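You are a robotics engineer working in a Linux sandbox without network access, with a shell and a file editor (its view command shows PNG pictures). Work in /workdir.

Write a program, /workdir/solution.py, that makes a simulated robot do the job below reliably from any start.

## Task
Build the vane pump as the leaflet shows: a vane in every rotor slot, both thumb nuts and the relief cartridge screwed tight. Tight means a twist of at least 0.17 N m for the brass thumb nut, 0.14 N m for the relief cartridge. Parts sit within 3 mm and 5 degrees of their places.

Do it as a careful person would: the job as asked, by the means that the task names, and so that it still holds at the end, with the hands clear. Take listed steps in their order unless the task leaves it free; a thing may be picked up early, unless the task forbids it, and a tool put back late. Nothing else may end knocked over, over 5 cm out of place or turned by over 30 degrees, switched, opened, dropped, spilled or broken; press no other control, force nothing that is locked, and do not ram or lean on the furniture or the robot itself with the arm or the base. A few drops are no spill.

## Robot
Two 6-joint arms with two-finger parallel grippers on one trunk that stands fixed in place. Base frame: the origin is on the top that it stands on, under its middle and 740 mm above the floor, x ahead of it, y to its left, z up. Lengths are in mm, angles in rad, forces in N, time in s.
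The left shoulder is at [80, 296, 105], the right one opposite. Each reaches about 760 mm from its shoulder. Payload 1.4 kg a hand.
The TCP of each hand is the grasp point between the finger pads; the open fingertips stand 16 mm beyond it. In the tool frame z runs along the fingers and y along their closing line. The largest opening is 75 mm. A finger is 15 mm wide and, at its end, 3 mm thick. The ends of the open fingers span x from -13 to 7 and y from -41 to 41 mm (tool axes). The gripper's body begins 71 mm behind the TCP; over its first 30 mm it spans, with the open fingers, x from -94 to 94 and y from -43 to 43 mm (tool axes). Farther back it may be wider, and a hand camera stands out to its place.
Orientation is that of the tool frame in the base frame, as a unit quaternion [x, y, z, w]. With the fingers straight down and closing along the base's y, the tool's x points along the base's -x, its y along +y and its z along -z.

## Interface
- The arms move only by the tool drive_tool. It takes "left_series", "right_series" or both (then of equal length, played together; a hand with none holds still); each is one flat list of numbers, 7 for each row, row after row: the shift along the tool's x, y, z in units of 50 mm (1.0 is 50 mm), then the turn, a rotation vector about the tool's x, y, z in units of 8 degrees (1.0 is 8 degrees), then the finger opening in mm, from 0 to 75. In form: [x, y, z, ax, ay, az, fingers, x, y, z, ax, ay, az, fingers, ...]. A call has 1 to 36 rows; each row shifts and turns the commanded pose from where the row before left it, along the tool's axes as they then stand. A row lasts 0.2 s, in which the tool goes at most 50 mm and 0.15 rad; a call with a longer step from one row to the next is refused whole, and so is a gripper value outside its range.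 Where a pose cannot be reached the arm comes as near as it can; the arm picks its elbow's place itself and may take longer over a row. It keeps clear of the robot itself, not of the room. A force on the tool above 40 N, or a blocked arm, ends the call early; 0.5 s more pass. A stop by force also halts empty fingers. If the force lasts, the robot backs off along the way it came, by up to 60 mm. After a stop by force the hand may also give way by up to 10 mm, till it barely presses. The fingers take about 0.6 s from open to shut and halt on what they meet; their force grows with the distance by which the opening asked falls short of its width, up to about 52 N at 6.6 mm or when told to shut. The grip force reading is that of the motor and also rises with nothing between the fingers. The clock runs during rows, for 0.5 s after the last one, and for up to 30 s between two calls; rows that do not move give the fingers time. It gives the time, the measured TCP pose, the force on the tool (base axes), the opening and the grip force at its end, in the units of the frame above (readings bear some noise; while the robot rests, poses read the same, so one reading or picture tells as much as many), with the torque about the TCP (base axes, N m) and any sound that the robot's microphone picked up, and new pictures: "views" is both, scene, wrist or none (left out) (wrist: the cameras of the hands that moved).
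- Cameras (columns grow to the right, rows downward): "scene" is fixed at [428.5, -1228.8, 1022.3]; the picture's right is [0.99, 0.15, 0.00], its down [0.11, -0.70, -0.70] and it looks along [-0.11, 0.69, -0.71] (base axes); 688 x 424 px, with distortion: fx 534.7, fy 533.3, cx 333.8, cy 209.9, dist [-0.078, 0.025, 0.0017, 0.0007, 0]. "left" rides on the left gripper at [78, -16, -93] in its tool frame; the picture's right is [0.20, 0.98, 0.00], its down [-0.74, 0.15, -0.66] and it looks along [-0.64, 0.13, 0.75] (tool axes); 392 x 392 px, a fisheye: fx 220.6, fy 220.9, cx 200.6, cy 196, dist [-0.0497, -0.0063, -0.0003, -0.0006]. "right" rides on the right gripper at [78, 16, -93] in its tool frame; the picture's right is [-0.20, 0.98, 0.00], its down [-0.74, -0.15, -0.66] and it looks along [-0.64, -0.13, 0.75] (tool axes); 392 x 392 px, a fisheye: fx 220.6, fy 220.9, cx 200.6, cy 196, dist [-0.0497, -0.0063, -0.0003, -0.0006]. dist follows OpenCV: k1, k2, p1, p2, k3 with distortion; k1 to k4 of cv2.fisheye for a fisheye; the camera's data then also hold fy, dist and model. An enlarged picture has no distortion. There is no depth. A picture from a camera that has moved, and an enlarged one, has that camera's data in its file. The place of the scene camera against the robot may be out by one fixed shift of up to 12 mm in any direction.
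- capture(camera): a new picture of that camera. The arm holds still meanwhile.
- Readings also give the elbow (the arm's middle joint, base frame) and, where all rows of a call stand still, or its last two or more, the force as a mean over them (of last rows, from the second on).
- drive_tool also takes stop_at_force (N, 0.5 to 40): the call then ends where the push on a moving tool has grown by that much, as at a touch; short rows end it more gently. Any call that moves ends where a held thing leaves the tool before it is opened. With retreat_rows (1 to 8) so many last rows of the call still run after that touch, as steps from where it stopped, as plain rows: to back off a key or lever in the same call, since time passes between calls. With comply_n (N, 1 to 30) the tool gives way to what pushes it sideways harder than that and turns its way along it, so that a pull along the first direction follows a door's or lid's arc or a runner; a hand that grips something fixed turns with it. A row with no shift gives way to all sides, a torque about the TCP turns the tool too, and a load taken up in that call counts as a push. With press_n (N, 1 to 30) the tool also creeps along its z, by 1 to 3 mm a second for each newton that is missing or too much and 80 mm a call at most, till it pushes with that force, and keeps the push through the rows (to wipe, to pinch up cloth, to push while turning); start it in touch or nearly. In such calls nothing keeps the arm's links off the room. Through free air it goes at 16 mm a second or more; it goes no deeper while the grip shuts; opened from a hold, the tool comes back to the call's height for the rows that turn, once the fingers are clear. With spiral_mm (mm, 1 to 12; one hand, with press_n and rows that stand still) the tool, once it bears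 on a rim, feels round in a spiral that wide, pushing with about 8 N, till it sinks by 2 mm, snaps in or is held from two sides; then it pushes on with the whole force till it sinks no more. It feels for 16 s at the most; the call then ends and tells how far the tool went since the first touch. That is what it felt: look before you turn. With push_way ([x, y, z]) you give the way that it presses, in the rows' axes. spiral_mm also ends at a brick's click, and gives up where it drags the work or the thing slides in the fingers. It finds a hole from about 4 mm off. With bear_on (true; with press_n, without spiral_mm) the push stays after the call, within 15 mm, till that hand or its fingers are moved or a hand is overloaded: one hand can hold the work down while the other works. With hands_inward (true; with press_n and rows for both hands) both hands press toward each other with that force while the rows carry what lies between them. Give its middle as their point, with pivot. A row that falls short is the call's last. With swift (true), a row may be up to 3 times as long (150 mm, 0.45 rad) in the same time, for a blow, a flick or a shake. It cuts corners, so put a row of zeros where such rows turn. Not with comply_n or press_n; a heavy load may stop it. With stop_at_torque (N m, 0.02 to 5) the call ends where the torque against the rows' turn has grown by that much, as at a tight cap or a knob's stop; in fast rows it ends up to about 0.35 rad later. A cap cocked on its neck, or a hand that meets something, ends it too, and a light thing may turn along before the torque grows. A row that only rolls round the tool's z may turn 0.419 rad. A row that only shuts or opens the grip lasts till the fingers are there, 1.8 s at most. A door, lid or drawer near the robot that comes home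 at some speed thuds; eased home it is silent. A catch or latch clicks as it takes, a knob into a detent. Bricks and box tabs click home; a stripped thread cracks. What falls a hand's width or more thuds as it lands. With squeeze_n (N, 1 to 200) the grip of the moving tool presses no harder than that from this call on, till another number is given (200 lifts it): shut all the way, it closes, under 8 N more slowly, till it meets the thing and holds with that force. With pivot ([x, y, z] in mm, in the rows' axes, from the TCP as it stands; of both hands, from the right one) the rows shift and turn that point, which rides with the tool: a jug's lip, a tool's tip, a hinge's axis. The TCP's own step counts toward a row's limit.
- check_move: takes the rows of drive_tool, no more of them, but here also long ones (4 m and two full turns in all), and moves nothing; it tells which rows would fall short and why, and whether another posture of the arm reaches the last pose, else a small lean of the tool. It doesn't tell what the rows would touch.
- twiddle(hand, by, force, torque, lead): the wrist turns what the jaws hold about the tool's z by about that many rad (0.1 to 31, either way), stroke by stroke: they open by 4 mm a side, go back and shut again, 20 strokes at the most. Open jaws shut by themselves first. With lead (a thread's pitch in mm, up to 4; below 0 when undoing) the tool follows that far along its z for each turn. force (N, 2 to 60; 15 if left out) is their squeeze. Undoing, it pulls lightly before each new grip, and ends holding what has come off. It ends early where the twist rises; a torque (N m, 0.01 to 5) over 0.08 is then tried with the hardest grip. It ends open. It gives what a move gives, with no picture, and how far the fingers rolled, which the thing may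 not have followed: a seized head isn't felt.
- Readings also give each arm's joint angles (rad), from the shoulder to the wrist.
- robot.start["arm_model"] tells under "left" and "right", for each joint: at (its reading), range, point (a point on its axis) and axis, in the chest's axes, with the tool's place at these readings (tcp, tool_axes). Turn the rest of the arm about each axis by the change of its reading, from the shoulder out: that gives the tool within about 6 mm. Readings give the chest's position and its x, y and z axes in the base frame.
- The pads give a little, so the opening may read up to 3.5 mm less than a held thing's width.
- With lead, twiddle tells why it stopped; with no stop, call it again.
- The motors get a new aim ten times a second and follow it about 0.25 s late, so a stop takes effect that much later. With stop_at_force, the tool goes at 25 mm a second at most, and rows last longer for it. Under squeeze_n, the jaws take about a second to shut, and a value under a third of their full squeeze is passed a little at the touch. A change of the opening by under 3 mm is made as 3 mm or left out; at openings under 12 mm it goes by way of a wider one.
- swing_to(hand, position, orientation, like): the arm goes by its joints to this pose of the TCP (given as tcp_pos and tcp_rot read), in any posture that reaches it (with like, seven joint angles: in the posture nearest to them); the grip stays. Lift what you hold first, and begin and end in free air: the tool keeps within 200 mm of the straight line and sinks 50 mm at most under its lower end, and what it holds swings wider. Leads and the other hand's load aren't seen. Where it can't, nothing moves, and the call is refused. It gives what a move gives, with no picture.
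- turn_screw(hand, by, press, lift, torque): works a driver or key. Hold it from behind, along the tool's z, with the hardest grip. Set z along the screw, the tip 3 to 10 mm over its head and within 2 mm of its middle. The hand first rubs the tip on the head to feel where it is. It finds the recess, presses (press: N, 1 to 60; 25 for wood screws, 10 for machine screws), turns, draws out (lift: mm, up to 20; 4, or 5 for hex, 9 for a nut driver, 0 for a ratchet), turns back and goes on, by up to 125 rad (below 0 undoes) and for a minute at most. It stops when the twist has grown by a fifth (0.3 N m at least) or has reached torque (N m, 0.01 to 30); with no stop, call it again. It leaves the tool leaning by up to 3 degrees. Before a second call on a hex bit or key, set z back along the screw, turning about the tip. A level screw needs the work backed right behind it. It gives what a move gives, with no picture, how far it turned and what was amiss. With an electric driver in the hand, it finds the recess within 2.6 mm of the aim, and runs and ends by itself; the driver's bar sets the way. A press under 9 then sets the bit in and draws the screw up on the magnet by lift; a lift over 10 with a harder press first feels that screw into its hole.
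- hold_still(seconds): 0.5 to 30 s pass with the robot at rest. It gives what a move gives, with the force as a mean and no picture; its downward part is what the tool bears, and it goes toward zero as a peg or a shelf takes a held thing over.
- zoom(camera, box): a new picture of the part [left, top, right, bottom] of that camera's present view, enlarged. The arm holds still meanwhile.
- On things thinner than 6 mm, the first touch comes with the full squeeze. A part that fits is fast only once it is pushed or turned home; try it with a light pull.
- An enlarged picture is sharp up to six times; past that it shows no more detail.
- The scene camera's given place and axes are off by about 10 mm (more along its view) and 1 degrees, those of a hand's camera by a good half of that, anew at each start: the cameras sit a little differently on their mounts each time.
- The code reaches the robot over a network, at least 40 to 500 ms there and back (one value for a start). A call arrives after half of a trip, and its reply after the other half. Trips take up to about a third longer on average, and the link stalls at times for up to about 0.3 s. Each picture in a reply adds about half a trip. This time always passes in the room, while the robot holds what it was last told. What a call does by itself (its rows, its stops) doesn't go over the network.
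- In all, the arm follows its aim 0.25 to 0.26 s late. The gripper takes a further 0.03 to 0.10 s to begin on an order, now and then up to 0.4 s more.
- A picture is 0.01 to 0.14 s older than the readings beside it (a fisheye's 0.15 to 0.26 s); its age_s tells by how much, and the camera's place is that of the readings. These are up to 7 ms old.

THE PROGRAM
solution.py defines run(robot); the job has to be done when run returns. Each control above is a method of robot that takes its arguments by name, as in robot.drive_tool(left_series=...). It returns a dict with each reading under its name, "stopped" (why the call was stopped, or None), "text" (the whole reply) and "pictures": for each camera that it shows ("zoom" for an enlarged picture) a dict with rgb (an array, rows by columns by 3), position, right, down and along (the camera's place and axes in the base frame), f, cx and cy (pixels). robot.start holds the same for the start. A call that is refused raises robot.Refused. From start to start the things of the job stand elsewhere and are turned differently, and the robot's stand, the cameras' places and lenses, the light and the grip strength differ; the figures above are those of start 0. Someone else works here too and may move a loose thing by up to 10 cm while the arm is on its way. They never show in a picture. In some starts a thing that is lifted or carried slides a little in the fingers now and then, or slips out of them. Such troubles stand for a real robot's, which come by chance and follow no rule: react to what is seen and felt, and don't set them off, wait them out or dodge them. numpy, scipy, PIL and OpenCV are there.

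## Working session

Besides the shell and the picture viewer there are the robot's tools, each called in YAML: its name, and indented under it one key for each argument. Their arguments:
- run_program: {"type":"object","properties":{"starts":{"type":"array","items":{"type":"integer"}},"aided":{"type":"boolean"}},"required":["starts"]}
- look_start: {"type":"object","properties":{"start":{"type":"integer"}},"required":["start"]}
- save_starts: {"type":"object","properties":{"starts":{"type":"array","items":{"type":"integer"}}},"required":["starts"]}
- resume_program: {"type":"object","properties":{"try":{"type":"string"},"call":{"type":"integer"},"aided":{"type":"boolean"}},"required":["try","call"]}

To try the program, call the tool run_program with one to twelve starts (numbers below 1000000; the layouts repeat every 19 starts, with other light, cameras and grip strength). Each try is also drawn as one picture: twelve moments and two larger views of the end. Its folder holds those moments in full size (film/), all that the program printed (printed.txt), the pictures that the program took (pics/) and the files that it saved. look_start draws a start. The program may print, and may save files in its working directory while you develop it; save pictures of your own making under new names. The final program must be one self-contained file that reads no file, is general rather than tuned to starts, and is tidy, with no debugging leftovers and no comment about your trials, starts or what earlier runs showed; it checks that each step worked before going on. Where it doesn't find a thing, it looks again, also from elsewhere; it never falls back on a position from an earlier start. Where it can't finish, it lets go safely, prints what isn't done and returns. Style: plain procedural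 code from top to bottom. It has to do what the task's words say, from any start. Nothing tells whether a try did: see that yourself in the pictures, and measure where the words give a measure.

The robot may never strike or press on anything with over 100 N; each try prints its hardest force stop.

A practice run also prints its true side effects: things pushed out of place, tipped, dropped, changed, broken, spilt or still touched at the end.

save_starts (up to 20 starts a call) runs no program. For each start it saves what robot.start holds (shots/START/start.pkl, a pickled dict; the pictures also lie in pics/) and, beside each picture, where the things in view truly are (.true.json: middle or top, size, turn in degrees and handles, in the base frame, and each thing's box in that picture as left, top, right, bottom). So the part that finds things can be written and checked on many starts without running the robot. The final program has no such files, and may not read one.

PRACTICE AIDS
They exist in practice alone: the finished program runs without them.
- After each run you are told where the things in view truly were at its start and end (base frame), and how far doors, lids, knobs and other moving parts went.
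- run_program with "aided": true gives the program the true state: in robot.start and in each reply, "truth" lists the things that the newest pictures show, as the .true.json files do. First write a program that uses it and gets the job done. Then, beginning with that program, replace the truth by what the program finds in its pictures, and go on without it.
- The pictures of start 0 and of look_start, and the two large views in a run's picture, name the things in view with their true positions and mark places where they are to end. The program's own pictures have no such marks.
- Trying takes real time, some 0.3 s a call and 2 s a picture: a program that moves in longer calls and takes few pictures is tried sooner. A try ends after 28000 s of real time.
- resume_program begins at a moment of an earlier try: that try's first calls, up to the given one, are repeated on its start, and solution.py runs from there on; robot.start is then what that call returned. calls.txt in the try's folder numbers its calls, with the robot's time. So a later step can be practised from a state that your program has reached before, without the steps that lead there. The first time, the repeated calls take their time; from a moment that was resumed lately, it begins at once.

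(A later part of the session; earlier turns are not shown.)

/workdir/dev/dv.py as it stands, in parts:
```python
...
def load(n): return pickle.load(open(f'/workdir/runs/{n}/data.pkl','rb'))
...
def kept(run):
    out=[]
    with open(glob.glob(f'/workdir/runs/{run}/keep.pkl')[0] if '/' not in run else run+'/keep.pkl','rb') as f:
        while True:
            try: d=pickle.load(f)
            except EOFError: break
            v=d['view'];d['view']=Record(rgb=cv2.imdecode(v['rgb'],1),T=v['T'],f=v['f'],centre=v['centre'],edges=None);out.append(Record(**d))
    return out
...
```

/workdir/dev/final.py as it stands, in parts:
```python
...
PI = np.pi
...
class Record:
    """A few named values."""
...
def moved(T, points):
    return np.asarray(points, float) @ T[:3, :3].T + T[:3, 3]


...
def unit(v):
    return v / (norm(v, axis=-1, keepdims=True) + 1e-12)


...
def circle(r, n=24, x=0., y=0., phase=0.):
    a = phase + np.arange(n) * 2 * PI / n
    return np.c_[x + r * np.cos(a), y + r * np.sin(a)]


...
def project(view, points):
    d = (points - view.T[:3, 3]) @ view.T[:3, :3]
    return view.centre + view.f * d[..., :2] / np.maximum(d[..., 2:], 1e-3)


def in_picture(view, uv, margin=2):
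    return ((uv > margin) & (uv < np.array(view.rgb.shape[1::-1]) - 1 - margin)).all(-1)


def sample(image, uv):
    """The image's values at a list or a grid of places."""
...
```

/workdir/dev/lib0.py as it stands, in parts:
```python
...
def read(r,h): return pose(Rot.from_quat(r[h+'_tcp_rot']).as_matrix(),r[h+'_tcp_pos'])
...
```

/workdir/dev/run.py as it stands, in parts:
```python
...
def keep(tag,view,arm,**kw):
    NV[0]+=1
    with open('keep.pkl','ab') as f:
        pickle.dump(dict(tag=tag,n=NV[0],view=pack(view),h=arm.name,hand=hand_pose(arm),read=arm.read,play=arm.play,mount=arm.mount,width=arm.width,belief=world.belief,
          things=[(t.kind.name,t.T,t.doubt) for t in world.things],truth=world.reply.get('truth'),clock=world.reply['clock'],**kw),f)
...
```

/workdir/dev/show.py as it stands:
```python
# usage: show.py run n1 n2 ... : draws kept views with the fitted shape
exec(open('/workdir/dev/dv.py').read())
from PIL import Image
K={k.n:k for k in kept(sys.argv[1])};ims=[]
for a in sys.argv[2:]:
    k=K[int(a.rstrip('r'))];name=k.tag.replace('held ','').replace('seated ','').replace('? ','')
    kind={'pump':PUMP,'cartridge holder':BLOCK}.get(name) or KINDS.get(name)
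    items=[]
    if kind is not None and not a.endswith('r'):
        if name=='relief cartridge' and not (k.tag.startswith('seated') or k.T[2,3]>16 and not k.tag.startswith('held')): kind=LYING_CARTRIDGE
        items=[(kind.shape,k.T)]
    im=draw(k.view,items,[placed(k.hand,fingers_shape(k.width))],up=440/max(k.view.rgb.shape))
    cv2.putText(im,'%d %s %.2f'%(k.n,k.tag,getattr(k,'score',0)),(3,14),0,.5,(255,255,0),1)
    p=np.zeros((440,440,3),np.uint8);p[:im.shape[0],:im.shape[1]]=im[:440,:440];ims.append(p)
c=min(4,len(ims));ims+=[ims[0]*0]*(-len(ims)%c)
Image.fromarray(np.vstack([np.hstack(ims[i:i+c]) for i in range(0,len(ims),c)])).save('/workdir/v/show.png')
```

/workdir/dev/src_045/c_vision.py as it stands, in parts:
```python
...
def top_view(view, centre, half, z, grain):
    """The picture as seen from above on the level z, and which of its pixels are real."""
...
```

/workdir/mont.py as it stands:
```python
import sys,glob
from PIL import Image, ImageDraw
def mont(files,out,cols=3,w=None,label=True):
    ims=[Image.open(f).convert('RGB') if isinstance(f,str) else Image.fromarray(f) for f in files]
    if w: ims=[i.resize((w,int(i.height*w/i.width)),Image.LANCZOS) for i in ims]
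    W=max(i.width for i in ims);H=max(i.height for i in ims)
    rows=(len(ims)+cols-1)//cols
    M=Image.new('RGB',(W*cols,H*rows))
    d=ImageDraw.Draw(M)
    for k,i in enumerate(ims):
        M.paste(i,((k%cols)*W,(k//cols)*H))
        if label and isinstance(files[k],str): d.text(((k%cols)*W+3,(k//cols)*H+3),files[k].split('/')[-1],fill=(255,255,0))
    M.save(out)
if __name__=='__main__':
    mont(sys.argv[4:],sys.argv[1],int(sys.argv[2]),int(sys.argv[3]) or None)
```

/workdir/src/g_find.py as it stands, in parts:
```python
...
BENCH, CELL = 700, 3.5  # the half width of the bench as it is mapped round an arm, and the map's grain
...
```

```bash
cd /workdir; wc -l src/*.py; cat src/g_find.py
```

```text
   221 src/a_geo.py
   191 src/b_shapes.py
   181 src/c_vision.py
   185 src/d_arm.py
   302 src/e_plan.py
   335 src/f_look.py
   186 src/g_find.py
   277 src/h_hand.py
   293 src/i_job.py
   155 src/j_screw.py
    92 src/k_run.py
  2418 total


# ---------------------------------------------------------------- finding things

def blobs(mask, least):
    """The area and middle of each patch of the mask, largest first."""
    _, _, stats, middles = cv2.connectedComponentsWithStats(mask.astype(np.uint8))
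    return [(stats[k, 4], middles[k]) for k in np.argsort(-stats[:, 4]) if k and stats[k, 4] > least]


def pumps_in(view, screens):
    """Fits the pump to each blue patch that lies before the robot."""
    centre, grain = np.array([350., 0.]), 4.
    rgb, real = top_view(view, centre, 400, 30, grain)
    r, g, b = np.moveaxis(rgb.astype(float), 2, 0)
    blue = cv2.morphologyEx((real & (b > 1.6 * r + 6) & (b > g)).astype(np.uint8), cv2.MORPH_CLOSE, np.ones((3, 3)))
    places = [centre + middle * grain - 400 for area, middle in blobs(blue, 60) if area < 2500]
    return [best_fit([(view, PUMP.shape, screens)],
                     [T for _, T in search(view, PUMP.shape, shift(*p), 60, np.arange(48) * 7.5 * DEG, 2.5, screens)],
                     (20, 20, 15, 0.04, 0.04, 0.1), (5, 3, 2, 1.3, 0.9)) for p in places[:4]]


def leaflet_in(view, screens, T, radius):
    starts = [U for x in (-radius, radius) for _, U in
              search(view, LEAFLET.shape, T @ shift(x / 2), radius, np.arange(-7, 8) * 3 * DEG, 4., screens)]
    return best_fit([(view, LEAFLET.shape, screens)], starts, (20, 20, 10, 0.02, 0.02, 0.1), (6, 4, 3, 2, 1.5))


def wide_view(arm):
    camera = hand_pose(arm) @ arm.mount
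    return look(arm, moved(camera, np.c_[rectangle(190, 190), np.full(4, 100)]))


def scene_view(points):
    return enlarge('scene', world.scene, camera_pose(world.scene), points)


def find_pump_and_leaflet():
    """Looks over the bench with all three cameras, with the arms drawn in."""
    for ahead in (0, 250, -250):
        sights = []
        for arm in world.arms:
            travel(arm, tucked(bearing_of(arm, (380, ahead))))
        for arm in world.arms:
            sights.append((wide_view(arm), screens_for(arm)))
        sights.append((scene_view(box_points(shift(450, ahead, 130), (500, 700, 260))), []))
        pumps = [found for view, screens in sights for found in pumps_in(view, screens) if found.length > 250]
        pump = max(pumps, key=lambda found: found.score, default=None)
        if pump is None or pump.score < 0.26:
            continue
        leaflets = [leaflet_in(view, screens, levelled(pump.T) @ shift(0, 210), 80) for view, screens in sights]
        note('first', sights, pumps, leaflets)
        leaflet = max(leaflets, key=lambda found: merit(found, 800))
        if leaflet.score > 0.2:
            world.belief[:3] = *pump.T[:2, 3], yaw_of(pump.T)
            world.pump = new_thing(PUMP, pump_pose(), 30.)
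            world.leaflet = new_thing(LEAFLET, levelled(leaflet.T), 40.)
            return
    raise Trouble('the pump and its leaflet were not found')


def sight_leaflet(arm):
    leaflet = world.leaflet
    travel(arm, survey_joints(bearing_of(arm, leaflet.T[:3, 3]), True))
    view = wide_view(arm)
    found = leaflet_in(view, screens_for(arm, leaflet), leaflet.T, 40)
    note('leaflet', arm, view, found, leaflet.T)
    if found.score > 0.2:
        leaflet.T, leaflet.doubt = levelled(found.T), 10.


# What is looked for on the bench: the kind, how many there are, the least score of its fit, the area
# (mm²) of its patch, and by how much that is redder, bluer and brighter than the bench (as logarithms).
SOUGHT = [(PLATE, 1, 0.3, (1200, 7000), lambda red, blue, light: (red > 0.12) & (blue < -0.12)),
          (NUT, 2, 0.23, (130, 1400), lambda red, blue, light: (red > 0.1) & (blue < -0.17)),
          (LYING_CARTRIDGE, 1, 0.28, (130, 2200), lambda red, blue, light: (red > 0.55) & (blue > -0.2)),
          (HOLDER, 1, 0.39, (5000, 17000), lambda red, blue, light: (red > 0.07) & (blue > -0.2)),
          (BLOCK, 1, 0.52, (1200, 5000), lambda red, blue, light: (red > 0.07) & (blue > 0.02) & (light > 0.05)),
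          (RING, 1, 0.38, (1800, 11000), lambda red, blue, light: (red < 0.3) & (light < -0.5)),
          (ROTOR, 1, 0.36, (600, 4500),
           lambda red, blue, light: (red > 0.04) & (red < 0.35) & (blue > 0.02) | (light < -0.45)),
          (COVER, 1, 0.37, (1200, 7500), lambda red, blue, light: (blue - red > 0.1) & (light > -0.6))]
BENCH, CELL = 700, 3.5  # the half width of the bench as it is mapped round an arm, and the map's grain


def survey_joints(swing, far):
    return np.array([swing, -0.4, 1.4, 1.42, 0, 0]) if far else tucked(swing)


def missing(kind):
    number = next(number for sought, number, *_ in SOUGHT if sought.name == kind.name)
    return number - len(things_of(kind))


def bench_map(arm, view):
    """The places of the bench as this view shows them from above, their tints, and which of them show."""
    centre = view.T[:2, 3] + 300 * unit(view.T[:2, 2])
    rgb, real = top_view(view, centre, BENCH, 10, CELL)
    ticks = (np.arange(len(real)) - len(real) // 2) * CELL
    places = np.dstack([*np.meshgrid(centre[0] + ticks, centre[1] + ticks), np.full(real.shape, 10.)])
    real &= (project(view, places)[..., 1] < 0.7 * len(view.rgb)) & (norm(places - view.T[:3, 3], axis=2) < 950)
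    real &= np.min([norm(places - a.base, axis=2) for a in world.arms], axis=0) < 850
    tall = [placed(t.T, unmarked(t.kind.shape)) for t in world.things if t.kind in (PUMP, LEAFLET) or t.fitted]
    behind = np.zeros_like(real)
    behind[real] = hidden(view.T[:3, 3], places[real] - 6 * UP, joined(screens_for(arm)[0], *tall).solids)
    real &= cv2.dilate(behind.astype(np.uint8), np.ones((5, 5))) == 0
    filled = np.where(real[..., None], rgb, np.median(rgb[real], axis=0) if real.any() else 0).astype(np.uint8)
    bench = cv2.medianBlur(filled, 61) + 6.
    red, green, blue = np.moveaxis(np.log((filled + 6.) / bench), 2, 0)
    return places, (red - green, blue - green, green), real & (bench[..., 1] > 1.02 * bench[..., ::2].max(2))


def identify(arm, name, place, thing=None):
    """Fits the thing of that name, turned any way, to an enlarged picture of the place.

    Once it has been lost, it may also have fallen over. Returns the kind that fits best, and its fit.
    """
    kinds = [kind for kind in [row[0] for row in SOUGHT] + FALLEN * (name in world.last_seen) if kind.name == name]
    radius = 12 + kinds[0].radius / 3
    size = 2 * kinds[0].radius + radius
    view = look(arm, box_points(shift(*place), (size, size, 30 if len(kinds) == 1 else size)))
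    screens, fits = screens_for(arm, thing), []
    for kind in kinds:
        grain = max(kind.radius / 50, 1.5 * norm(view.T[:3, 3] - place) / view.f)
        T, turns = shift(*place[:2], kind.rest), np.arange(0, kind.period, 2 * grain / kind.radius)
        starts = [U @ spin for _, U in search(view, kind.shape, T, radius, turns, grain, screens)
                  for spin in kind.spins]
        spread = (5, 5, 3 + arm.doubt / 3, 0.1 if kind.rolls else 0.02, 0.02, 0.1)
        fits.append((kind, best_fit([(view, kind.shape, screens)], starts, spread, (7, 5, 3, 2, 1.3, 0.9, 0.7))))
        note('? ' + kind.name, arm, view, fits[-1][1], T)
    return max(fits, key=lambda pair: merit(pair[1], 150))


def spot_things(arm):
    """Looks for the missing things from where the arm is."""
    wide = wide_view(arm)
    note('wide', arm, wide, Record(T=np.eye(4), score=0, length=0), np.eye(4))
    places, tints, real = bench_map(arm, wide)
    for kind, _, score, (least, most), has_tint in SOUGHT:
        mask = cv2.morphologyEx((has_tint(*tints) & real).astype(np.uint8), cv2.MORPH_CLOSE, np.ones((3, 3)))
        mask = cv2.morphologyEx(mask, cv2.MORPH_OPEN, np.ones((2, 2)))
        for area, middle in blobs(mask, least / CELL ** 2):
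            place = places[round(middle[1]), round(middle[0])]
            taken = any(norm(t.T[:2, 3] - place[:2]) < 0.5 * t.kind.radius + 12 + 25 * (t.kind.name == kind.name)
                        for t in (things_of(kind) if kind.name in world.last_seen else world.things[2:]))
            if area * CELL ** 2 > most or taken or not missing(kind):
                continue
            lies_as, found = identify(arm, kind.name, place)
            if found.score > score and found.length > 150:
                new_thing(lies_as, levelled(found.T, lies_as.rest), 2 + arm.doubt + norm(wide.T[:3, 3] - place) / 50)


def survey(arm, kinds):
    """Looks all round till none of these kinds is missing."""
    for far, swing in product((False, True), (0.3, -0.5, -1.3, -2., 1.1)):
        q = survey_joints(arm.side * swing, far)
        if any(map(missing, kinds)) and gaps(arm, q, room_for(arm)).min() > MARGIN and route(arm, q) is not None:
            travel(arm, q)
            spot_things(arm)


def count_vanes(arm, holder):
    """Notes the vanes that stand in the holder. It looks from more sides while some are missing."""
    for rolls in ((0, 0.8, -0.8), (1.6, 0.8), (-1.6, -0.8)):
        if (len(things_of(VANE)) < 8 and go_to_view(arm, holder.T[:3, 3], 230, rolls)
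                and sight_thing(arm, holder, 20, 0.1)):
            view = look(arm, points_of(holder, 20))
            for S in IN_POCKET:
                known = any(np.allclose(S[:, 3], vane.seat[:, 3]) for vane in vanes_in(holder))
                if not known and vane_shows(view, holder.T @ S, True):
                    vane = new_thing(VANE, holder.T @ S, 0.)
                    vane.holder, vane.seat, vane.rest, vane.seen_by = holder, S, S[2, 3], arm


def prepare(robot):
    world.robot, world.things, world.last_seen, world.scene = robot, [], {}, robot.start['pictures']['scene']
    world.arms = [new_arm('left', 1, robot.start), new_arm('right', -1, robot.start)]
    believe(np.r_[0, 0, 0, USUAL_ERRORS, USUAL_ERRORS], np.diag(np.r_[40, 40, 0.1, ERROR_SPREAD, ERROR_SPREAD] ** 2))
    take_reading(robot.start)


def ready_arms():
    for arm in world.arms:
        travel(arm, raised(arm, true_joints(arm), 25))
        travel(arm, tucked(arm.read[0]))
        calibrate_mount(arm)
```

```bash
cd /workdir; cat dev/dv.py; cat dev/multi.sh; ls runs/045_start169 | head; ls runs/045_start169/pics | head -30
```

```text
# development helpers: loads the source modules into one namespace
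import sys,glob,pickle,time
sys.path.insert(0,'/workdir')
for _f in sorted(glob.glob('/workdir/src/*.py')): exec(compile(open(_f).read(),_f,'exec'),globals())
from mont import mont
from scipy.spatial.transform import Rotation as Rot
import types;_m=types.ModuleType('recmod');_m.Record=Record;Record.__module__='recmod';sys.modules['recmod']=_m
np.set_printoptions(precision=2,suppress=True,linewidth=200)
def cam0(c):
    T=np.eye(4);T[:3,:3]=Rot.from_matrix(np.c_[c['right'],c['down'],c['along']]).as_matrix();T[:3,3]=c['position'];return T
def rd(r,h):
    T=np.eye(4);T[:3,:3]=Rot.from_quat(r[h+'_tcp_rot']).as_matrix();T[:3,3]=r[h+'_tcp_pos'];return T
def V(s): return make_view(s['pic'],cam0(s['pic']))
def draw(view,items,screens=(),up=2,crop=None):
    im=cv2.resize(view.rgb,None,fx=up,fy=up,interpolation=cv2.INTER_CUBIC)
    for k,(shape,T) in enumerate(items):
        rows=seen_edges(view.T[:3,3],shape,T,screens)
        for u in project(view,moved(T,rows[:,:3])):
            u=(u+0.5)*up-0.5
            if 0<=u[0]<im.shape[1]-1 and 0<=u[1]<im.shape[0]-1:
                im[int(u[1]):int(u[1])+2,int(u[0]):int(u[0])+2]=[(255,0,255),(255,255,0),(0,255,255)][k%3]
    return im
def rect(view,T,half,z,grain):
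    v=Record(rgb=view.rgb,T=inv(T)@view.T,f=view.f,centre=view.centre)
    return top_view(v,np.zeros(2),half,z,grain)[0]
def load(n): return pickle.load(open(f'/workdir/runs/{n}/data.pkl','rb'))
def truthT(t):
    return pose([t['centre'][0],t['centre'][1],t['foot_top_z'][0]],(0,0,t['yaw']*DEG))

def fitdims(build,P,free,obs,spread=(5,5,8,.1,.1,.1),widths=(3,2,1.5,1.2,1,.8,.7,.7,.6,.6),sig=1.0,verbose=True):
    """obs: list of Record(views,T,screens,[arg],[spread],[anchor]); build(P,arg)->shape"""
    P=dict(P);P0=dict(P);n=len(free)
    for w in widths:
        cache={}
        def shapes(arg):
            if arg not in cache:
                s=build(P,arg);ds=[]
                for k in free:
                    Q=dict(P);Q[k]+=1e-3;e=build(Q,arg).edges
                    ds.append((cKDTree(np.c_[e[:,:3],abs(unit(e[:,3:6]))]),e))
                cache[arg]=(s,ds)
            return cache[arg]
        data=[]
        for o in obs:
            terms=[]
            for v in o.views:
                s,ds=shapes(getattr(v,'arg',getattr(o,'arg',None)))
                rows=seen_edges(v.T[:3,3],s,o.T,o.screens)
                rows=rows[in_picture(v,project(v,moved(o.T,rows[:,:3])))]
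                if not len(rows): continue
                p=pair_edges(v,rows,o.T,3*w+1)
                K=[]
                for tree,e in ds:
                    dist,j=tree.query(np.c_[rows[:,:3],abs(unit(rows[:,3:6]))])
                    K.append(((e[j,:3]-rows[:,:3])*p.J[:,:3]).sum(1)/1e-3*(dist<0.05))
                p.K=np.array(K).reshape(n,len(rows)).T;terms.append(p)
            data.append(terms)
        dP=np.zeros(n);steps=[np.zeros(6) for o in obs]
        for _ in range(8):
            A=np.eye(n)/sig**2;b=-np.array([P[k]-P0[k] for k in free])/sig**2;keep=[]
            for o,terms,x in zip(obs,data,steps):
                pr=np.diag(1/np.array(getattr(o,'spread',spread),float)**2)
                H=pr.copy();B=np.zeros((6,n));g=np.zeros(6);fo=0;L=1e-6
                if hasattr(o,'anchor'): g=g-pr@twist(inv(o.anchor)@o.T)
                for p in terms:
                    J,K=p.J,p.K;mv=J@x+K@dP;wt=pair_weights(p,mv,w)/w**2/5
                    fo+=pair_weights(p,mv,.6).sum();L+=p.length.sum()
                    W=np.bincount(p.row,wt,len(J));y=np.bincount(p.row,wt*p.offset,len(J))
                    H+=(J.T*W)@J;B+=(J.T*W)@K;g+=J.T@y;A+=(K.T*W)@K;b+=K.T@y
                o.score=fo/L;Hi=inv(H)
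                A-=B.T@Hi@B;b-=B.T@Hi@g;keep.append((Hi,B,g))
            dP=np.linalg.solve(A,b);steps=[Hi@(g-B@dP) for Hi,B,g in keep]
        for k,x in zip(free,dP): P[k]+=x
        for o,x in zip(obs,steps): o.T=o.T@pose(x[:3],x[3:])
    if verbose: print('score %.3f'%np.mean([o.score for o in obs]),' '.join('%s=%.2f(%.2f)'%(k,P[k],s) for k,s in zip(free,np.sqrt(np.diag(inv(A))))))
    return P
def cloud(obs,z,box,grain,fold=False):
    """edge points of all views, back-projected on the level z of the shape; box=(x0,x1,y0,y1)"""
    W=int((box[1]-box[0])/grain);H=int((box[3]-box[2])/grain);acc=np.zeros((H,W),np.float32)
    for o in obs:
        for v in o.views:
            e=picture_edges(v);C=inv(o.T)@v.T
            d=np.c_[(e.uv-v.centre)/v.f,np.ones(len(e.uv))]@C[:3,:3].T
            p=C[:2,3]+d[:,:2]*(z-C[2,3])/d[:,2:]
            if fold: p=abs(p)
            i=((p[:,0]-box[0])/grain).astype(int);j=((box[3]-p[:,1])/grain).astype(int)
            k=(i>=0)&(i<W)&(j>=0)&(j<H);np.add.at(acc,(j[k],i[k]),e.clear[k])
    acc=cv2.GaussianBlur(acc,(0,0),1.0);g=255-(np.clip(acc/np.percentile(acc,99.7),0,1)**.7*255).astype(np.uint8)
    im=np.dstack([g]*3).copy()
    for x in range(int(np.ceil(box[0])),int(box[1])+1):
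        i=min(int((x-box[0])/grain),W-1)
        if x%5==0: im[::3,i]=(255,0,0);cv2.putText(im,str(x),(i+2,12),0,.4,(0,0,255))
        else: im[::12,i]=(0,160,255)
    for y in range(int(np.ceil(box[2])),int(box[3])+1):
        j=min(int((box[3]-y)/grain),H-1)
        if y%5==0: im[j,::3]=(255,0,0);cv2.putText(im,str(y),(2,j-2),0,.4,(0,0,255))
        else: im[j,::12]=(0,160,255)
    return im
import json
def startview(n,cam='scene',scale=1.0):
    st=pickle.load(open(f'/workdir/shots/{n}/start.pkl','rb'));c=st['pictures'][cam]
    K=np.array([[c['f'],0,c['cx']],[0,c['fy'],c['cy']],[0,0,1]]);H,W=c['rgb'].shape[:2]
    f=c['f']*scale*(1 if cam=='scene' else .7);N=np.array([[f,0,W*scale/2],[0,f,H*scale/2],[0,0,1]]);sz=(int(W*scale),int(H*scale))
    m=(cv2.initUndistortRectifyMap if cam=='scene' else cv2.fisheye.initUndistortRectifyMap)(K,np.array(c['dist'],float),np.eye(3),N,sz,cv2.CV_32FC1)
    return make_view(dict(rgb=cv2.remap(c['rgb'],*m,cv2.INTER_CUBIC),f=f,cx=N[0,2],cy=N[1,2]),cam0(c))
def things(n):
    out={}
    for f in glob.glob(f'/workdir/shots/{n}/pics/*.true.json'):
        for t in json.load(open(f))['things']: out[(t['name'],tuple(t.get('centre',t.get('top',[]))))]=t
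    return list(out.values())
def kept(run):
    out=[]
    with open(glob.glob(f'/workdir/runs/{run}/keep.pkl')[0] if '/' not in run else run+'/keep.pkl','rb') as f:
        while True:
            try: d=pickle.load(f)
            except EOFError: break
            v=d['view'];d['view']=Record(rgb=cv2.imdecode(v['rgb'],1),T=v['T'],f=v['f'],centre=v['centre'],edges=None);out.append(Record(**d))
    return out
KINDS={k.name:k for k in (PUMP,LEAFLET,HOLDER,PLATE,ROTOR,RING,VANE,COVER,NUT,CARTRIDGE)}
def dt(A,B): return twist(inv(A)@B)*[1,1,1,57.3,57.3,57.3]
def scatter(groups,xr,yr,size=500):
    im=np.full((size,size,3),255,np.uint8)
    for t in np.linspace(0,1,11):
        i=int(t*(size-1));im[::4,i]=180;im[i,::4]=180
        cv2.putText(im,'%.2f'%(xr[0]+t*(xr[1]-xr[0])),(i,size-4),0,.35,(0,0,0));cv2.putText(im,'%.2f'%(yr[1]-t*(yr[1]-yr[0])),(0,i+10),0,.35,(0,0,0))
    for x,y,c in groups:
        for a,b in zip(x,y): cv2.circle(im,(int(np.clip((a-xr[0])/(xr[1]-xr[0]),0,1)*(size-1)),int(np.clip((yr[1]-b)/(yr[1]-yr[0]),0,1)*(size-1))),2,c,-1)
    return im
#!/bin/bash
# multi.sh "run a b c d" "run a b c d" ... : one row for each
i=0; for a in "$@"; do python dev/show.py $a; cp v/show.png v/row$i.png; i=$((i+1)); done
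python - $i <<'P'
import sys;from PIL import Image;import numpy as np
R=[np.array(Image.open(f'/workdir/v/row{i}.png')) for i in range(int(sys.argv[1]))];W=max(r.shape[1] for r in R)
Image.fromarray(np.vstack([np.pad(r,((0,0),(0,W-r.shape[1]),(0,0))) for r in R])).save('/workdir/v/a.png')
P
calls.txt
ck_s0.pkl
ck_s1.pkl
ck_s2.pkl
ck_s3.pkl
data.pkl
film
film.png
keep.pkl
log.txt
000_left.json
000_left.png
000_right.json
000_right.png
000_scene.json
000_scene.png
005_zoom.json
005_zoom.png
007_zoom.json
007_zoom.png
008_zoom.json
008_zoom.png
013_zoom.json
013_zoom.png
015_zoom.json
015_zoom.png
016_zoom.json
016_zoom.png
020_zoom.json
020_zoom.png
021_zoom.json
021_zoom.png
022_zoom.json
022_zoom.png
026_zoom.json
026_zoom.png
029_zoom.json
029_zoom.png
032_zoom.json
032_zoom.png
```

```bash
cd /workdir; bash dev/multi.sh "045_start169 11r 12r 13r 15r 16r 25r" ; ls v
```

```text
a.png
b.png
c.png
f1.txt
f2.txt
m0.png
m1.png
m2.png
row0.png
row1.png
row2.png
show.png
```

View /workdir/v/a.png

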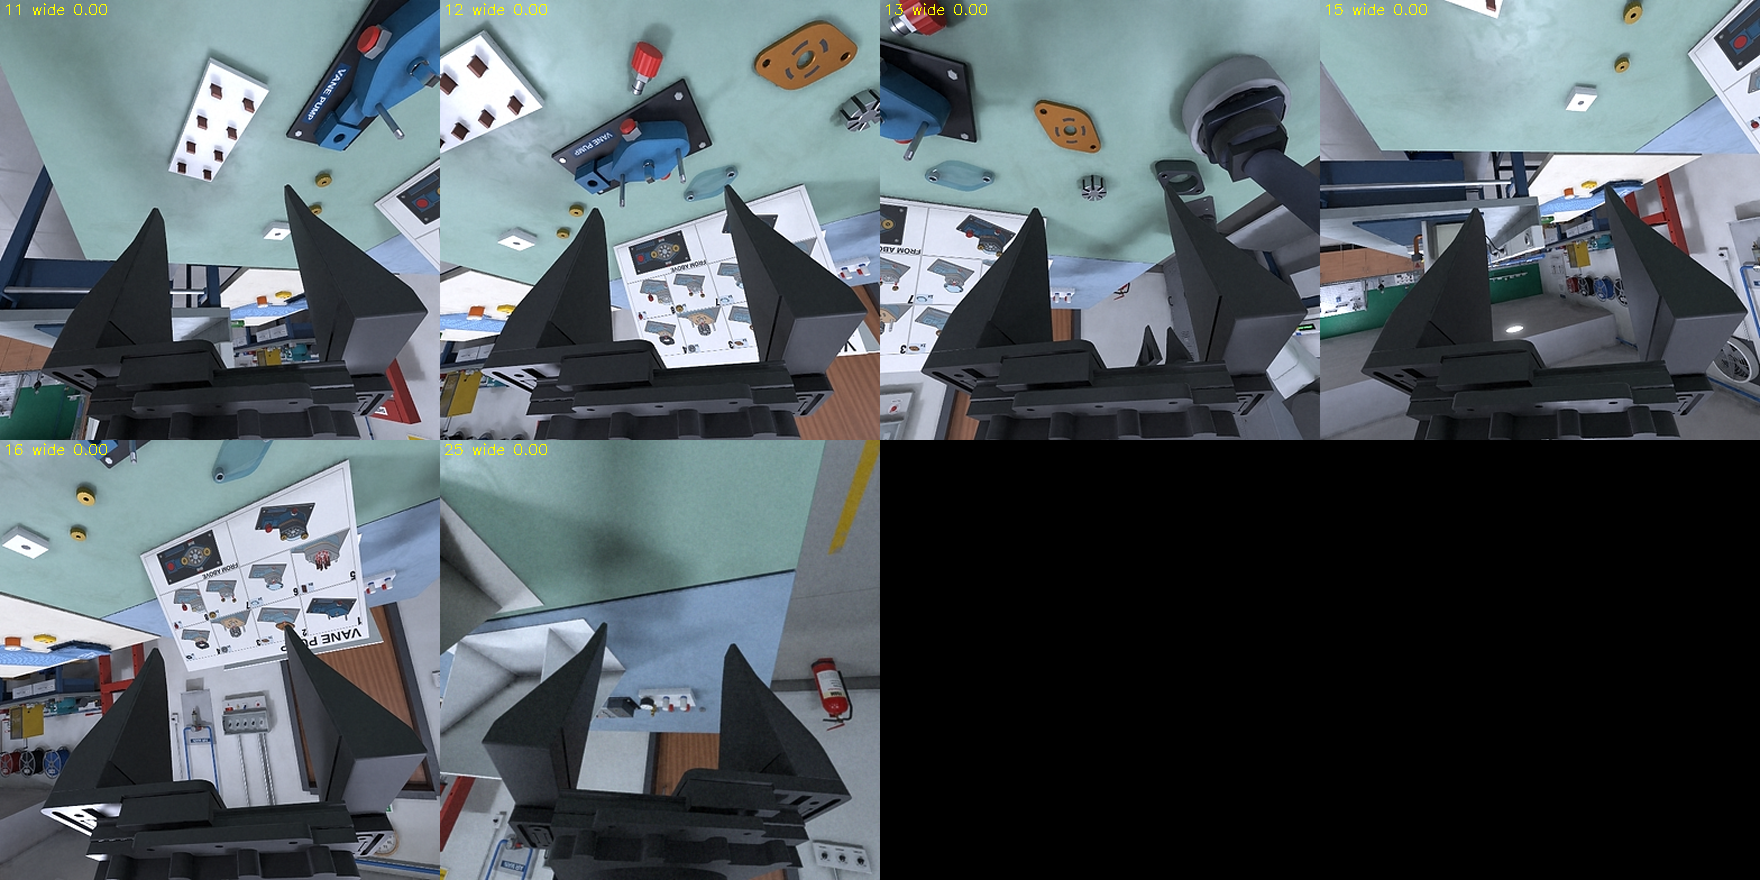

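```bash
cd /workdir; cat dev/show.py; cat dev/run.py
```

```text
# usage: show.py run n1 n2 ... : draws kept views with the fitted shape
exec(open('/workdir/dev/dv.py').read())
from PIL import Image
K={k.n:k for k in kept(sys.argv[1])};ims=[]
for a in sys.argv[2:]:
    k=K[int(a.rstrip('r'))];name=k.tag.replace('held ','').replace('seated ','').replace('? ','')
    kind={'pump':PUMP,'cartridge holder':BLOCK}.get(name) or KINDS.get(name)
    items=[]
    if kind is not None and not a.endswith('r'):
        if name=='relief cartridge' and not (k.tag.startswith('seated') or k.T[2,3]>16 and not k.tag.startswith('held')): kind=LYING_CARTRIDGE
        items=[(kind.shape,k.T)]
    im=draw(k.view,items,[placed(k.hand,fingers_shape(k.width))],up=440/max(k.view.rgb.shape))
    cv2.putText(im,'%d %s %.2f'%(k.n,k.tag,getattr(k,'score',0)),(3,14),0,.5,(255,255,0),1)
    p=np.zeros((440,440,3),np.uint8);p[:im.shape[0],:im.shape[1]]=im[:440,:440];ims.append(p)
c=min(4,len(ims));ims+=[ims[0]*0]*(-len(ims)%c)
Image.fromarray(np.vstack([np.hstack(ims[i:i+c]) for i in range(0,len(ims),c)])).save('/workdir/v/show.png')
# shared by development programs
import sys,os,glob,pickle,time,json,traceback
for _f in sorted(glob.glob('/workdir/src/*.py')): exec(compile(open(_f).read(),_f,'exec'),globals())
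import types;_m=types.ModuleType('recmod');_m.Record=Record;Record.__module__='recmod';sys.modules['recmod']=_m
np.set_printoptions(precision=2,suppress=True,linewidth=220)
START=int(os.getcwd().split('start')[-1].split('_')[0]) if 'start' in os.getcwd() else -1
_log=open('log.txt','w') if START>=0 else sys.stdout
def log(*a): print('%6.1f'%getattr(world,'reply',{}).get('clock',0),*a,file=_log,flush=True)
KEEP=[];REC=[];NV=[0]
def pack(view): return dict(rgb=cv2.imencode('.png',view.rgb)[1],T=view.T,f=view.f,centre=view.centre)
def keep(tag,view,arm,**kw):
    NV[0]+=1
    with open('keep.pkl','ab') as f:
        pickle.dump(dict(tag=tag,n=NV[0],view=pack(view),h=arm.name,hand=hand_pose(arm),read=arm.read,play=arm.play,mount=arm.mount,width=arm.width,belief=world.belief,
          things=[(t.kind.name,t.T,t.doubt) for t in world.things],truth=world.reply.get('truth'),clock=world.reply['clock'],**kw),f)
def dump(**kw): pickle.dump(dict(rec=REC,**kw),open('data.pkl','wb'))
def truthT(t): return pose([t['centre'][0],t['centre'][1],t['foot_top_z'][0]],(0,0,t['yaw']*DEG))
def dt(A,B): return twist(inv(A)@B)*[1,1,1,57.3,57.3,57.3]
def note(tag,*a):
    if tag=='first':
        sights,pumps,leaflets=a
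        log('pumps',[('%.2f'%p.score,int(p.length),p.T[:3,3].round(),round(yaw_of(p.T)/DEG)) for p in pumps])
        log('leafs',[('%.2f'%p.score,int(p.length),p.T[:3,3].round(),round(yaw_of(p.T)/DEG)) for p in leaflets])
        for (v,_),arm in zip(sights,world.arms+world.arms): keep('first',v,arm)
    elif len(a)==4 and hasattr(a[1],'rgb'):
        arm,view,found,T=a
        keep(tag,view,arm,T=found.T,T0=T,score=found.score)
        log('#%d'%NV[0],tag,arm.name[0],'f%d'%view.f,'score %.2f'%found.score,'len %d'%getattr(found,'length',0),dt(T,found.T))
    elif tag=='red': log('red',*a) if 1.08<a[1]<1.25 or 4<a[0]<16 and a[1]<1.25 else None
    else: log(tag,*a)
_send=send
def send(arm,aims,grip=None,**o):
    r0,a0=arm.read,arm.aim
    r=_send(arm,aims,grip,**o)
    REC.append(dict(h=arm.name,a0=a0,aims=np.array(aims),r0=r0,r1=arm.read,heading=arm.heading,clock=r['clock'],o=o,F=r[arm.name+'_contact_force'],held=arm.held is not None))
    if r['stopped']: log('STOPPED',r['stopped'])
    return r
def start_things(n):
    out={}
    for f in glob.glob(f'/workdir/shots/{n%19}/pics/*.true.json'):
        for t in json.load(open(f))['things']: out[(t['name'],tuple(t.get('centre',t.get('top',[]))))]=t
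    return list(out.values())
def guarded(body):
    def run(robot):
        try: body(robot)
        except Exception: log(traceback.format_exc());print(traceback.format_exc()[-700:])
        log('cpu',time.process_time());dump()
    return run
class Counting:
    def __init__(s,robot,n=0): s.r=robot;s.n=n;s.start=robot.start;s.Refused=robot.Refused
    def __getattr__(s,k):
        f=getattr(s.r,k)
        def g(**kw):
            s.n+=1
            return f(**kw)
        return g
ALLK={k:v for k,v in globals().items() if isinstance(v,Record) and hasattr(v,'blocks')}
class Pk(pickle.Pickler):
    def persistent_id(s,o):
        if isinstance(o,Counting): return 'robot'
        if isinstance(o,Record):
            for k,v in ALLK.items():
                if o is v: return k
def checkpoint(name,**kw):
    with open(f'ck_{name}.pkl','wb') as f: Pk(f).dump((vars(world),world.robot.n,kw))
    log('CHECKPOINT',name,'call',world.robot.n)
def restore(robot,path):
    class Un(pickle.Unpickler):
        def persistent_load(s,k): return robot if k=='robot' else ALLK[k]
    w,robot.n,kw=Un(open('/workdir/runs/'+path,'rb')).load()
    vars(world).update(w);log('restored',robot.start['clock'],world.reply['clock'])
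    return Record(**kw)
def guarded(body):
    def run(robot):
        try: body(Counting(robot))
        except Exception: log(traceback.format_exc());print(traceback.format_exc()[-500:])
        log('cpu',time.process_time());dump()
    return run
def truth_of(name): return [(t['centre'],t['yaw'],t['tilt']) for t in world.reply.get('truth',{}).get('things',[]) if name in t['name']] if isinstance(world.reply.get('truth'),dict) else [(t['centre'],t['yaw'],t['tilt']) for t in world.reply.get('truth') or [] if name in t['name']]

_attempt=attempt;_run=run;NSTEP=[0]
def attempt(step,*a):
    checkpoint('s%d'%NSTEP[0]);log('STEP',NSTEP[0],step.__name__,[getattr(x,'name',x) for x in a]);NSTEP[0]+=1
    return _attempt(step,*a)
_note=note
def note(tag,*a):
    _note(tag,*a)
    if tag=='TROUBLE': log('   ',' < '.join('%s:%d'%(f.name,f.lineno) for f in traceback.extract_tb(a[0].__traceback__)[::-1]))
def go_on(robot,path,last=99):
    restore(robot,path);k=NSTEP[0]=int(path.split('_s')[-1][:-4])
    for name,*st in STEPS[k:last+1]:
        if not attempt(*st): print('Not done',name);break
    attempt(withdraw)
class Abort(Exception): pass
NT=[0];LIMIT=dict(troubles=8,clock=3400)
_note2=note
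def note(tag,*a):
    _note2(tag,*a)
    NT[0]+=tag=='TROUBLE'
    if NT[0]>=LIMIT['troubles'] or world.reply['clock']>LIMIT['clock']: raise Abort('dev abort')
```

```bash
cd /workdir; cat > dev/t55.py <<'E'
exec(open('/workdir/dev/dv.py').read())
from PIL import Image
run=sys.argv[1]
K={k.n:k for k in kept(run)}
for n in map(int,sys.argv[2:]):
    k=K[n];view=k.view
    print(n,k.h,view.T[:3,3],view.T[:3,2],[(a,b[:3,3].round()) for a,b,c in k.things])
    centre = view.T[:2, 3] + 300 * unit(view.T[:2, 2])
    rgb, real = top_view(view, centre, BENCH, 10, CELL)
    print(real.sum(),np.median(rgb[real],axis=0))
    Image.fromarray(rgb).save('v/m%d.png'%n)
E
python dev/t55.py 045_start169 11 12 13 25; cat src/c_vision.py
```

```text
11 right [ 139.25 -307.03  259.37] [ 0.77 -0.37 -0.52] [('pump body', array([ 323., -190.,   -0.])), ('leaflet', array([492., -48.,   0.]))]
73847 [131. 144. 154.]
12 right [ 124.81 -251.68  258.91] [ 0.8   0.29 -0.53] [('pump body', array([ 323., -190.,   -0.])), ('leaflet', array([492., -48.,   0.]))]
75389 [145. 169. 178.]
13 right [  74.83 -228.32  260.98] [ 0.36  0.79 -0.5 ] [('pump body', array([ 323., -190.,   -0.])), ('leaflet', array([492., -48.,   0.]))]
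73903 [111. 127. 138.]
25 left [121.49 300.08 272.32] [ 0.77  0.36 -0.53] [('pump body', array([ 322., -186.,   -1.])), ('leaflet', array([492., -48.,   0.]))]
74682 [103. 114. 123.]


# ---------------------------------------------------------------- fitting shapes to pictures
# A view is an enlarged picture (which has no distortion) with the pose of its camera.

def make_view(picture, camera):
    rgb = np.asarray(picture['rgb'])[..., :3]
    return Record(rgb=rgb, T=camera, f=picture['f'], centre=np.array([picture['cx'], picture['cy']]), edges=None)


def slopes(rgb):
    """How steeply the colour changes at each pixel, and in which direction."""
    smooth = cv2.GaussianBlur(np.asarray(rgb, np.float32), (0, 0), 0.7)
    gx, gy = (cv2.Scharr(smooth, cv2.CV_32F, dx, 1 - dx, scale=1 / 32) for dx in (1, 0))
    xx, xy, yy = (gx * gx).sum(2), (gx * gy).sum(2), (gy * gy).sum(2)
    return np.sqrt(np.hypot(xx - yy, 2 * xy)), 0.5 * np.arctan2(2 * xy, xx - yy)


def project(view, points):
    d = (points - view.T[:3, 3]) @ view.T[:3, :3]
    return view.centre + view.f * d[..., :2] / np.maximum(d[..., 2:], 1e-3)


def in_picture(view, uv, margin=2):
    return ((uv > margin) & (uv < np.array(view.rgb.shape[1::-1]) - 1 - margin)).all(-1)


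def sample(image, uv):
    """The image's values at a list or a grid of places."""
    uv = np.asarray(uv, np.float32)
    if uv.ndim == 2:
        grid = np.resize(uv, (len(uv) // 1000 + 1, 1000, 2))
        return sample(image, grid).reshape(-1, *image.shape[2:])[:len(uv)]
    return cv2.remap(image, uv[..., 0], uv[..., 1], cv2.INTER_LINEAR, borderMode=cv2.BORDER_REPLICATE)


def seen_edges(eye, shape, T, screens=()):
    """The rows of the shape's edge table that show to the eye when the shape is at T."""
    back = inv(T)
    e = shape.edges
    to_eye = unit(moved(back, eye) - e[:, :3])
    a, b = (to_eye * e[:, 6:9]).sum(1), (to_eye * e[:, 9:12]).sum(1)
    e = e[(a * b < 0) | ((e[:, 12] > 0) & (a > 0.08) & (b > 0.08))]
    e = e[~hidden(moved(back, eye), e[:, :3] + 3 * e[:, 13:] * unit(moved(back, eye) - e[:, :3]), shape.solids)]
    return e[~hidden(eye, moved(T, e[:, :3]), [s for screen in screens for s in screen.solids])]


def picture_edges(view):
    """The edge points of the picture, with their normals and how clear each is (0 to 1)."""
    if view.edges is None:
        size, angle = slopes(view.rgb)
        grain = max(2., 3 * np.percentile(size[::3, ::3], 35))
        j, i = np.nonzero((size > grain) & (size > 0.3 * cv2.dilate(size, np.ones((5, 5)))))
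        uv, normals = np.c_[i, j].astype(float), np.c_[np.cos(angle[j, i]), np.sin(angle[j, i])]
        left, right = (sample(size, (uv + s * normals)) for s in (-1, 1))
        mid = size[j, i]
        peak = (mid > left) & (mid >= right) & in_picture(view, uv)
        uv += normals * (0.5 * (left - right) / np.minimum(left + right - 2 * mid, -1e-6))[:, None]
        clear = (mid[peak] - 0.8 * grain) / (mid[peak] + 0.8 * grain)
        view.edges = Record(uv=uv[peak], normals=normals[peak], clear=clear, tree=cKDTree(uv[peak]))
    return view.edges


def pair_edges(view, rows, T, reach):
    """Pairs the edge rows of a shape at T with the picture's edge points within reach pixels."""
    points = moved(T, rows[:, :3])
    uv = project(view, points)
    along = project(view, points + rows[:, 3:6] @ T[:3, :3].T) - uv
    half = norm(along, axis=1)
    across = unit(along[:, ::-1] * [1, -1])
    edges = picture_edges(view)
    lists = edges.tree.query_ball_point(uv, np.hypot(half, reach))
    i = np.repeat(np.arange(len(uv)), [len(near) for near in lists])
    j = np.concatenate([[], *lists]).astype(int)
    d = edges.uv[j] - uv[i]
    agree = (edges.normals[j] * across[i]).sum(1) ** 2
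    keep = (abs((d * along[i]).sum(1)) <= half[i] ** 2) & (agree > 0.8)
    i, j, d, agree = i[keep], j[keep], d[keep], agree[keep]
    to_camera = inv(view.T) @ T
    c = moved(to_camera, rows[:, :3])
    pull = np.c_[across, -(across * c[:, :2]).sum(1) / c[:, 2]] * view.f / c[:, 2:] @ to_camera[:3, :3]
    return Record(J=np.c_[pull, np.cross(rows[:, :3], pull)], length=2 * half, row=i, point=j,
                  offset=(d * across[i]).sum(1), clear=edges.clear[j] * np.minimum(1, 8 * (agree - 0.8)))


def pair_weights(pairs, moves, width):
    """How much each pair counts once the rows have moved across themselves by so many pixels."""
    near = np.exp(-0.5 * ((pairs.offset - moves[pairs.row]) / width) ** 2)
    weights = pairs.clear * near / (np.bincount(pairs.point, near)[pairs.point] + 0.15)
    claimed = np.bincount(pairs.row, weights, len(moves))
    return weights / np.maximum(claimed / (pairs.length + 0.5), 1)[pairs.row]


def fit(sights, T, spread, widths=(5, 3, 2, 1.3, 0.9, 0.7), anchor=None):
    """Moves a thing from T till its edges lie on those of the pictures.

    A sight is a view, the thing's shape in it, and the shapes that may hide it there.
    spread is how far (mm and rad, in the shape's axes) it may plausibly be from the anchor, or
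    from T. The result holds the pose and its covariance, the length in pixels of the edges that
    should show, and the share of them that was found.
    """
    anchor = T if anchor is None else anchor
    prior = np.diag(1 / np.asarray(spread, float) ** 2)
    result = Record(T=T, score=0., length=0., cov=inv(prior))
    for width in widths:
        paired = []
        for view, shape, screens in sights:
            rows = seen_edges(view.T[:3, 3], shape, T, screens)
            rows = rows[in_picture(view, project(view, moved(T, rows[:, :3])))]
            if len(rows):
                paired.append(pair_edges(view, rows, T, 3 * width + 1))
        if not paired:
            return result
        length = sum(pairs.length.sum() for pairs in paired)
        noise = width ** 2 * max(5., length / 150)
        away, step = twist(inv(anchor) @ T), np.zeros(6)
        for _ in range(6):
            info, push = prior, -prior @ away
            for pairs in paired:
                weights = pair_weights(pairs, pairs.J @ step, width) / noise
                info = info + (pairs.J.T * np.bincount(pairs.row, weights, len(pairs.J))) @ pairs.J
                push = push + pairs.J.T @ np.bincount(pairs.row, weights * pairs.offset, len(pairs.J))
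            step = np.linalg.solve(info, push)
        T = T @ pose(step[:3], step[3:])
        found = sum(pair_weights(pairs, pairs.J @ step, 0.6).sum() for pairs in paired)
        result = Record(T=T, score=found / length, length=length, cov=inv(info))
    return result


def top_view(view, centre, half, z, grain):
    """The picture as seen from above on the level z, and which of its pixels are real."""
    ticks = np.arange(-int(half / grain), int(half / grain) + 1) * grain
    x, y = np.meshgrid(centre[0] + ticks, centre[1] + ticks)
    uv = project(view, np.dstack([x, y, np.full_like(x, z)]))
    shrink = grain * view.f / norm(view.T[:3, 3] - [*centre[:2], z])
    rgb = cv2.GaussianBlur(view.rgb, (0, 0), 0.35 * shrink) if shrink > 1.5 else view.rgb
    return sample(rgb, uv.clip(-9, 2000)), in_picture(view, uv)


def direction_maps(rgb, real):
    """For each of 12 directions, how clearly an edge of that direction runs near each pixel."""
    size, angle = slopes(rgb)
    ridge = size > 0.75 * cv2.dilate(size, np.ones((3, 3)))
    clear = np.maximum(size - 1.5, 0) * ridge * real
    clear = clear / (clear + 6)
    maps = []
    for k in range(12):
        m = (clear * np.cos(angle - k * PI / 12) ** 12).astype(np.float32)
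        m = cv2.GaussianBlur(cv2.dilate(m, np.ones((2, 2)), anchor=(k % 2, k % 2)), (0, 0), 0.9)
        maps.append(m - 0.5 * cv2.blur(m, (15, 15)))
    return maps


def search(view, shape, T, radius, turns, grain, screens=(), keep=3):
    """The best poses for the shape within radius of T, level with it and turned by one of turns."""
    eye = view.T[:3, 3]
    corners = moved(T, corners_of(shape))
    z = corners[:, 2].mean()
    layouts = []
    for turn in turns:
        U = pose(T[:3, 3], (0, 0, turn)) @ shift(*-T[:3, 3]) @ T
        rows = seen_edges(eye, shape, U, screens)
        rows = rows[::len(rows) // 250 + 1]
        ends = [moved(U, rows[:, :3] + s * rows[:, 3:6]) - eye for s in (0, 0.1)]
        a, b = (eye[:2] + e[:, :2] * (z - eye[2]) / np.minimum(e[:, 2:], -1) for e in ends)
        directions = np.round(np.arctan2((a - b)[:, 0], (b - a)[:, 1]) / (PI / 12)).astype(int) % 12
        layouts.append((U, np.round((a - T[:2, 3]) / grain).astype(int).clip(-300, 300), directions))
    r = int(radius / grain) + 1
    n = r + max(abs(cells).max(initial=0) for _, cells, _ in layouts) + 1
    maps = direction_maps(*top_view(view, T[:2, 3], (n + 0.5) * grain, z, grain))
    scores = np.zeros((len(layouts), 2 * r + 1, 2 * r + 1), np.float32)
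    for score, (_, cells, directions) in zip(scores, layouts):
        for (i, j), k in zip(cells + n - r, directions):
            score += maps[k][j:j + 2 * r + 1, i:i + 2 * r + 1]
        score /= max(len(cells), 1)
    best = []
    for _ in range(keep):
        k, j, i = np.unravel_index(scores.argmax(), scores.shape)
        best.append((scores[k, j, i], shift((i - r) * grain, (j - r) * grain) @ layouts[k][0]))
        scores[max(k - 2, 0):k + 3, max(j - 4, 0):j + 5, max(i - 4, 0):i + 5] = -1
    return best
```

```bash
cd /workdir; cat > dev/t56.py <<'E'
exec(open('/workdir/dev/dv.py').read())
# bench colour (ratio g/r, g/b) near the pump in first wide views of every run
import os
rows=[]
for d in sorted(glob.glob('runs/0[34]*_start*')):
    run=os.path.basename(d)
    if not os.path.exists(d+'/keep.pkl') or int(run[:3])<33: continue
    seen=set()
    with open(d+'/keep.pkl','rb') as f:
        for _ in range(40):
            try: k=pickle.load(f)
            except Exception: break
            if k['tag']!='pump' or k['h'] in seen: continue
            seen.add(k['h'])
            v=k['view'];view=Record(rgb=cv2.imdecode(v['rgb'],1),T=v['T'],f=v['f'],centre=v['centre'],edges=None)
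            P=k['T']
            pts=moved(P,np.c_[circle(110,200)[:, :2] if False else 110*np.c_[np.cos(np.arange(200)*PI/100),np.sin(np.arange(200)*PI/100)],np.zeros(200)])
            uv=project(view,pts);ok=in_picture(view,uv)
            if ok.sum()<20: continue
            c=np.median(sample(view.rgb,uv[ok]),axis=0)+6
            rows.append((run,k['h'],c-6,c[1]/c[0],c[1]/c[2]))
for r in sorted(rows,key=lambda r:min(r[3:]))[:25]: print(r[0],r[1],r[2],'%.3f %.3f'%r[3:])
print(len(rows))
E
python dev/t56.py
```

```text
045_start181 left [109. 100.  89.] 0.922 1.116
045_start169 left [118. 142. 144.] 1.194 0.987
045_start169 right [130. 158. 160.] 1.206 0.988
043_start155 left [138.5 158.  158.5] 1.135 0.997
038_start143 left [125.5 126.  109.5] 1.004 1.143
043_start154 right [139. 141. 118.] 1.014 1.185
038_start144 right [152.  187.  182.5] 1.222 1.024
043_start160 right [145. 180. 175.] 1.232 1.028
043_start153 right [174.  180.  168.5] 1.033 1.066
038_start144 left [146.  182.  175.5] 1.237 1.036
033_start106 left [141. 172. 165.] 1.211 1.041
045_start182 left [161. 201. 191.] 1.240 1.051
038_start135 left [137.  167.5 159. ] 1.213 1.052
043_start155 right [143.  173.5 164.5] 1.205 1.053
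038_start136 right [159. 196. 184.] 1.224 1.063
045_start198 right [118. 143. 134.] 1.202 1.064
040_start0 left [132. 141. 125.] 1.065 1.122
043_start162 left [124.  132.5 121.5] 1.065 1.086
043_start156 right [147. 173. 162.] 1.170 1.065
033_start100 left [131. 150. 140.] 1.139 1.068
038_start135 right [166.5 197.5 184. ] 1.180 1.071
043_start164 right [130. 159. 148.] 1.213 1.071
038_start140 right [130. 161. 149.] 1.228 1.077
033_start100 right [195.  217.5 201. ] 1.112 1.080
045_start180 right [138. 165. 152.] 1.188 1.082
74
```

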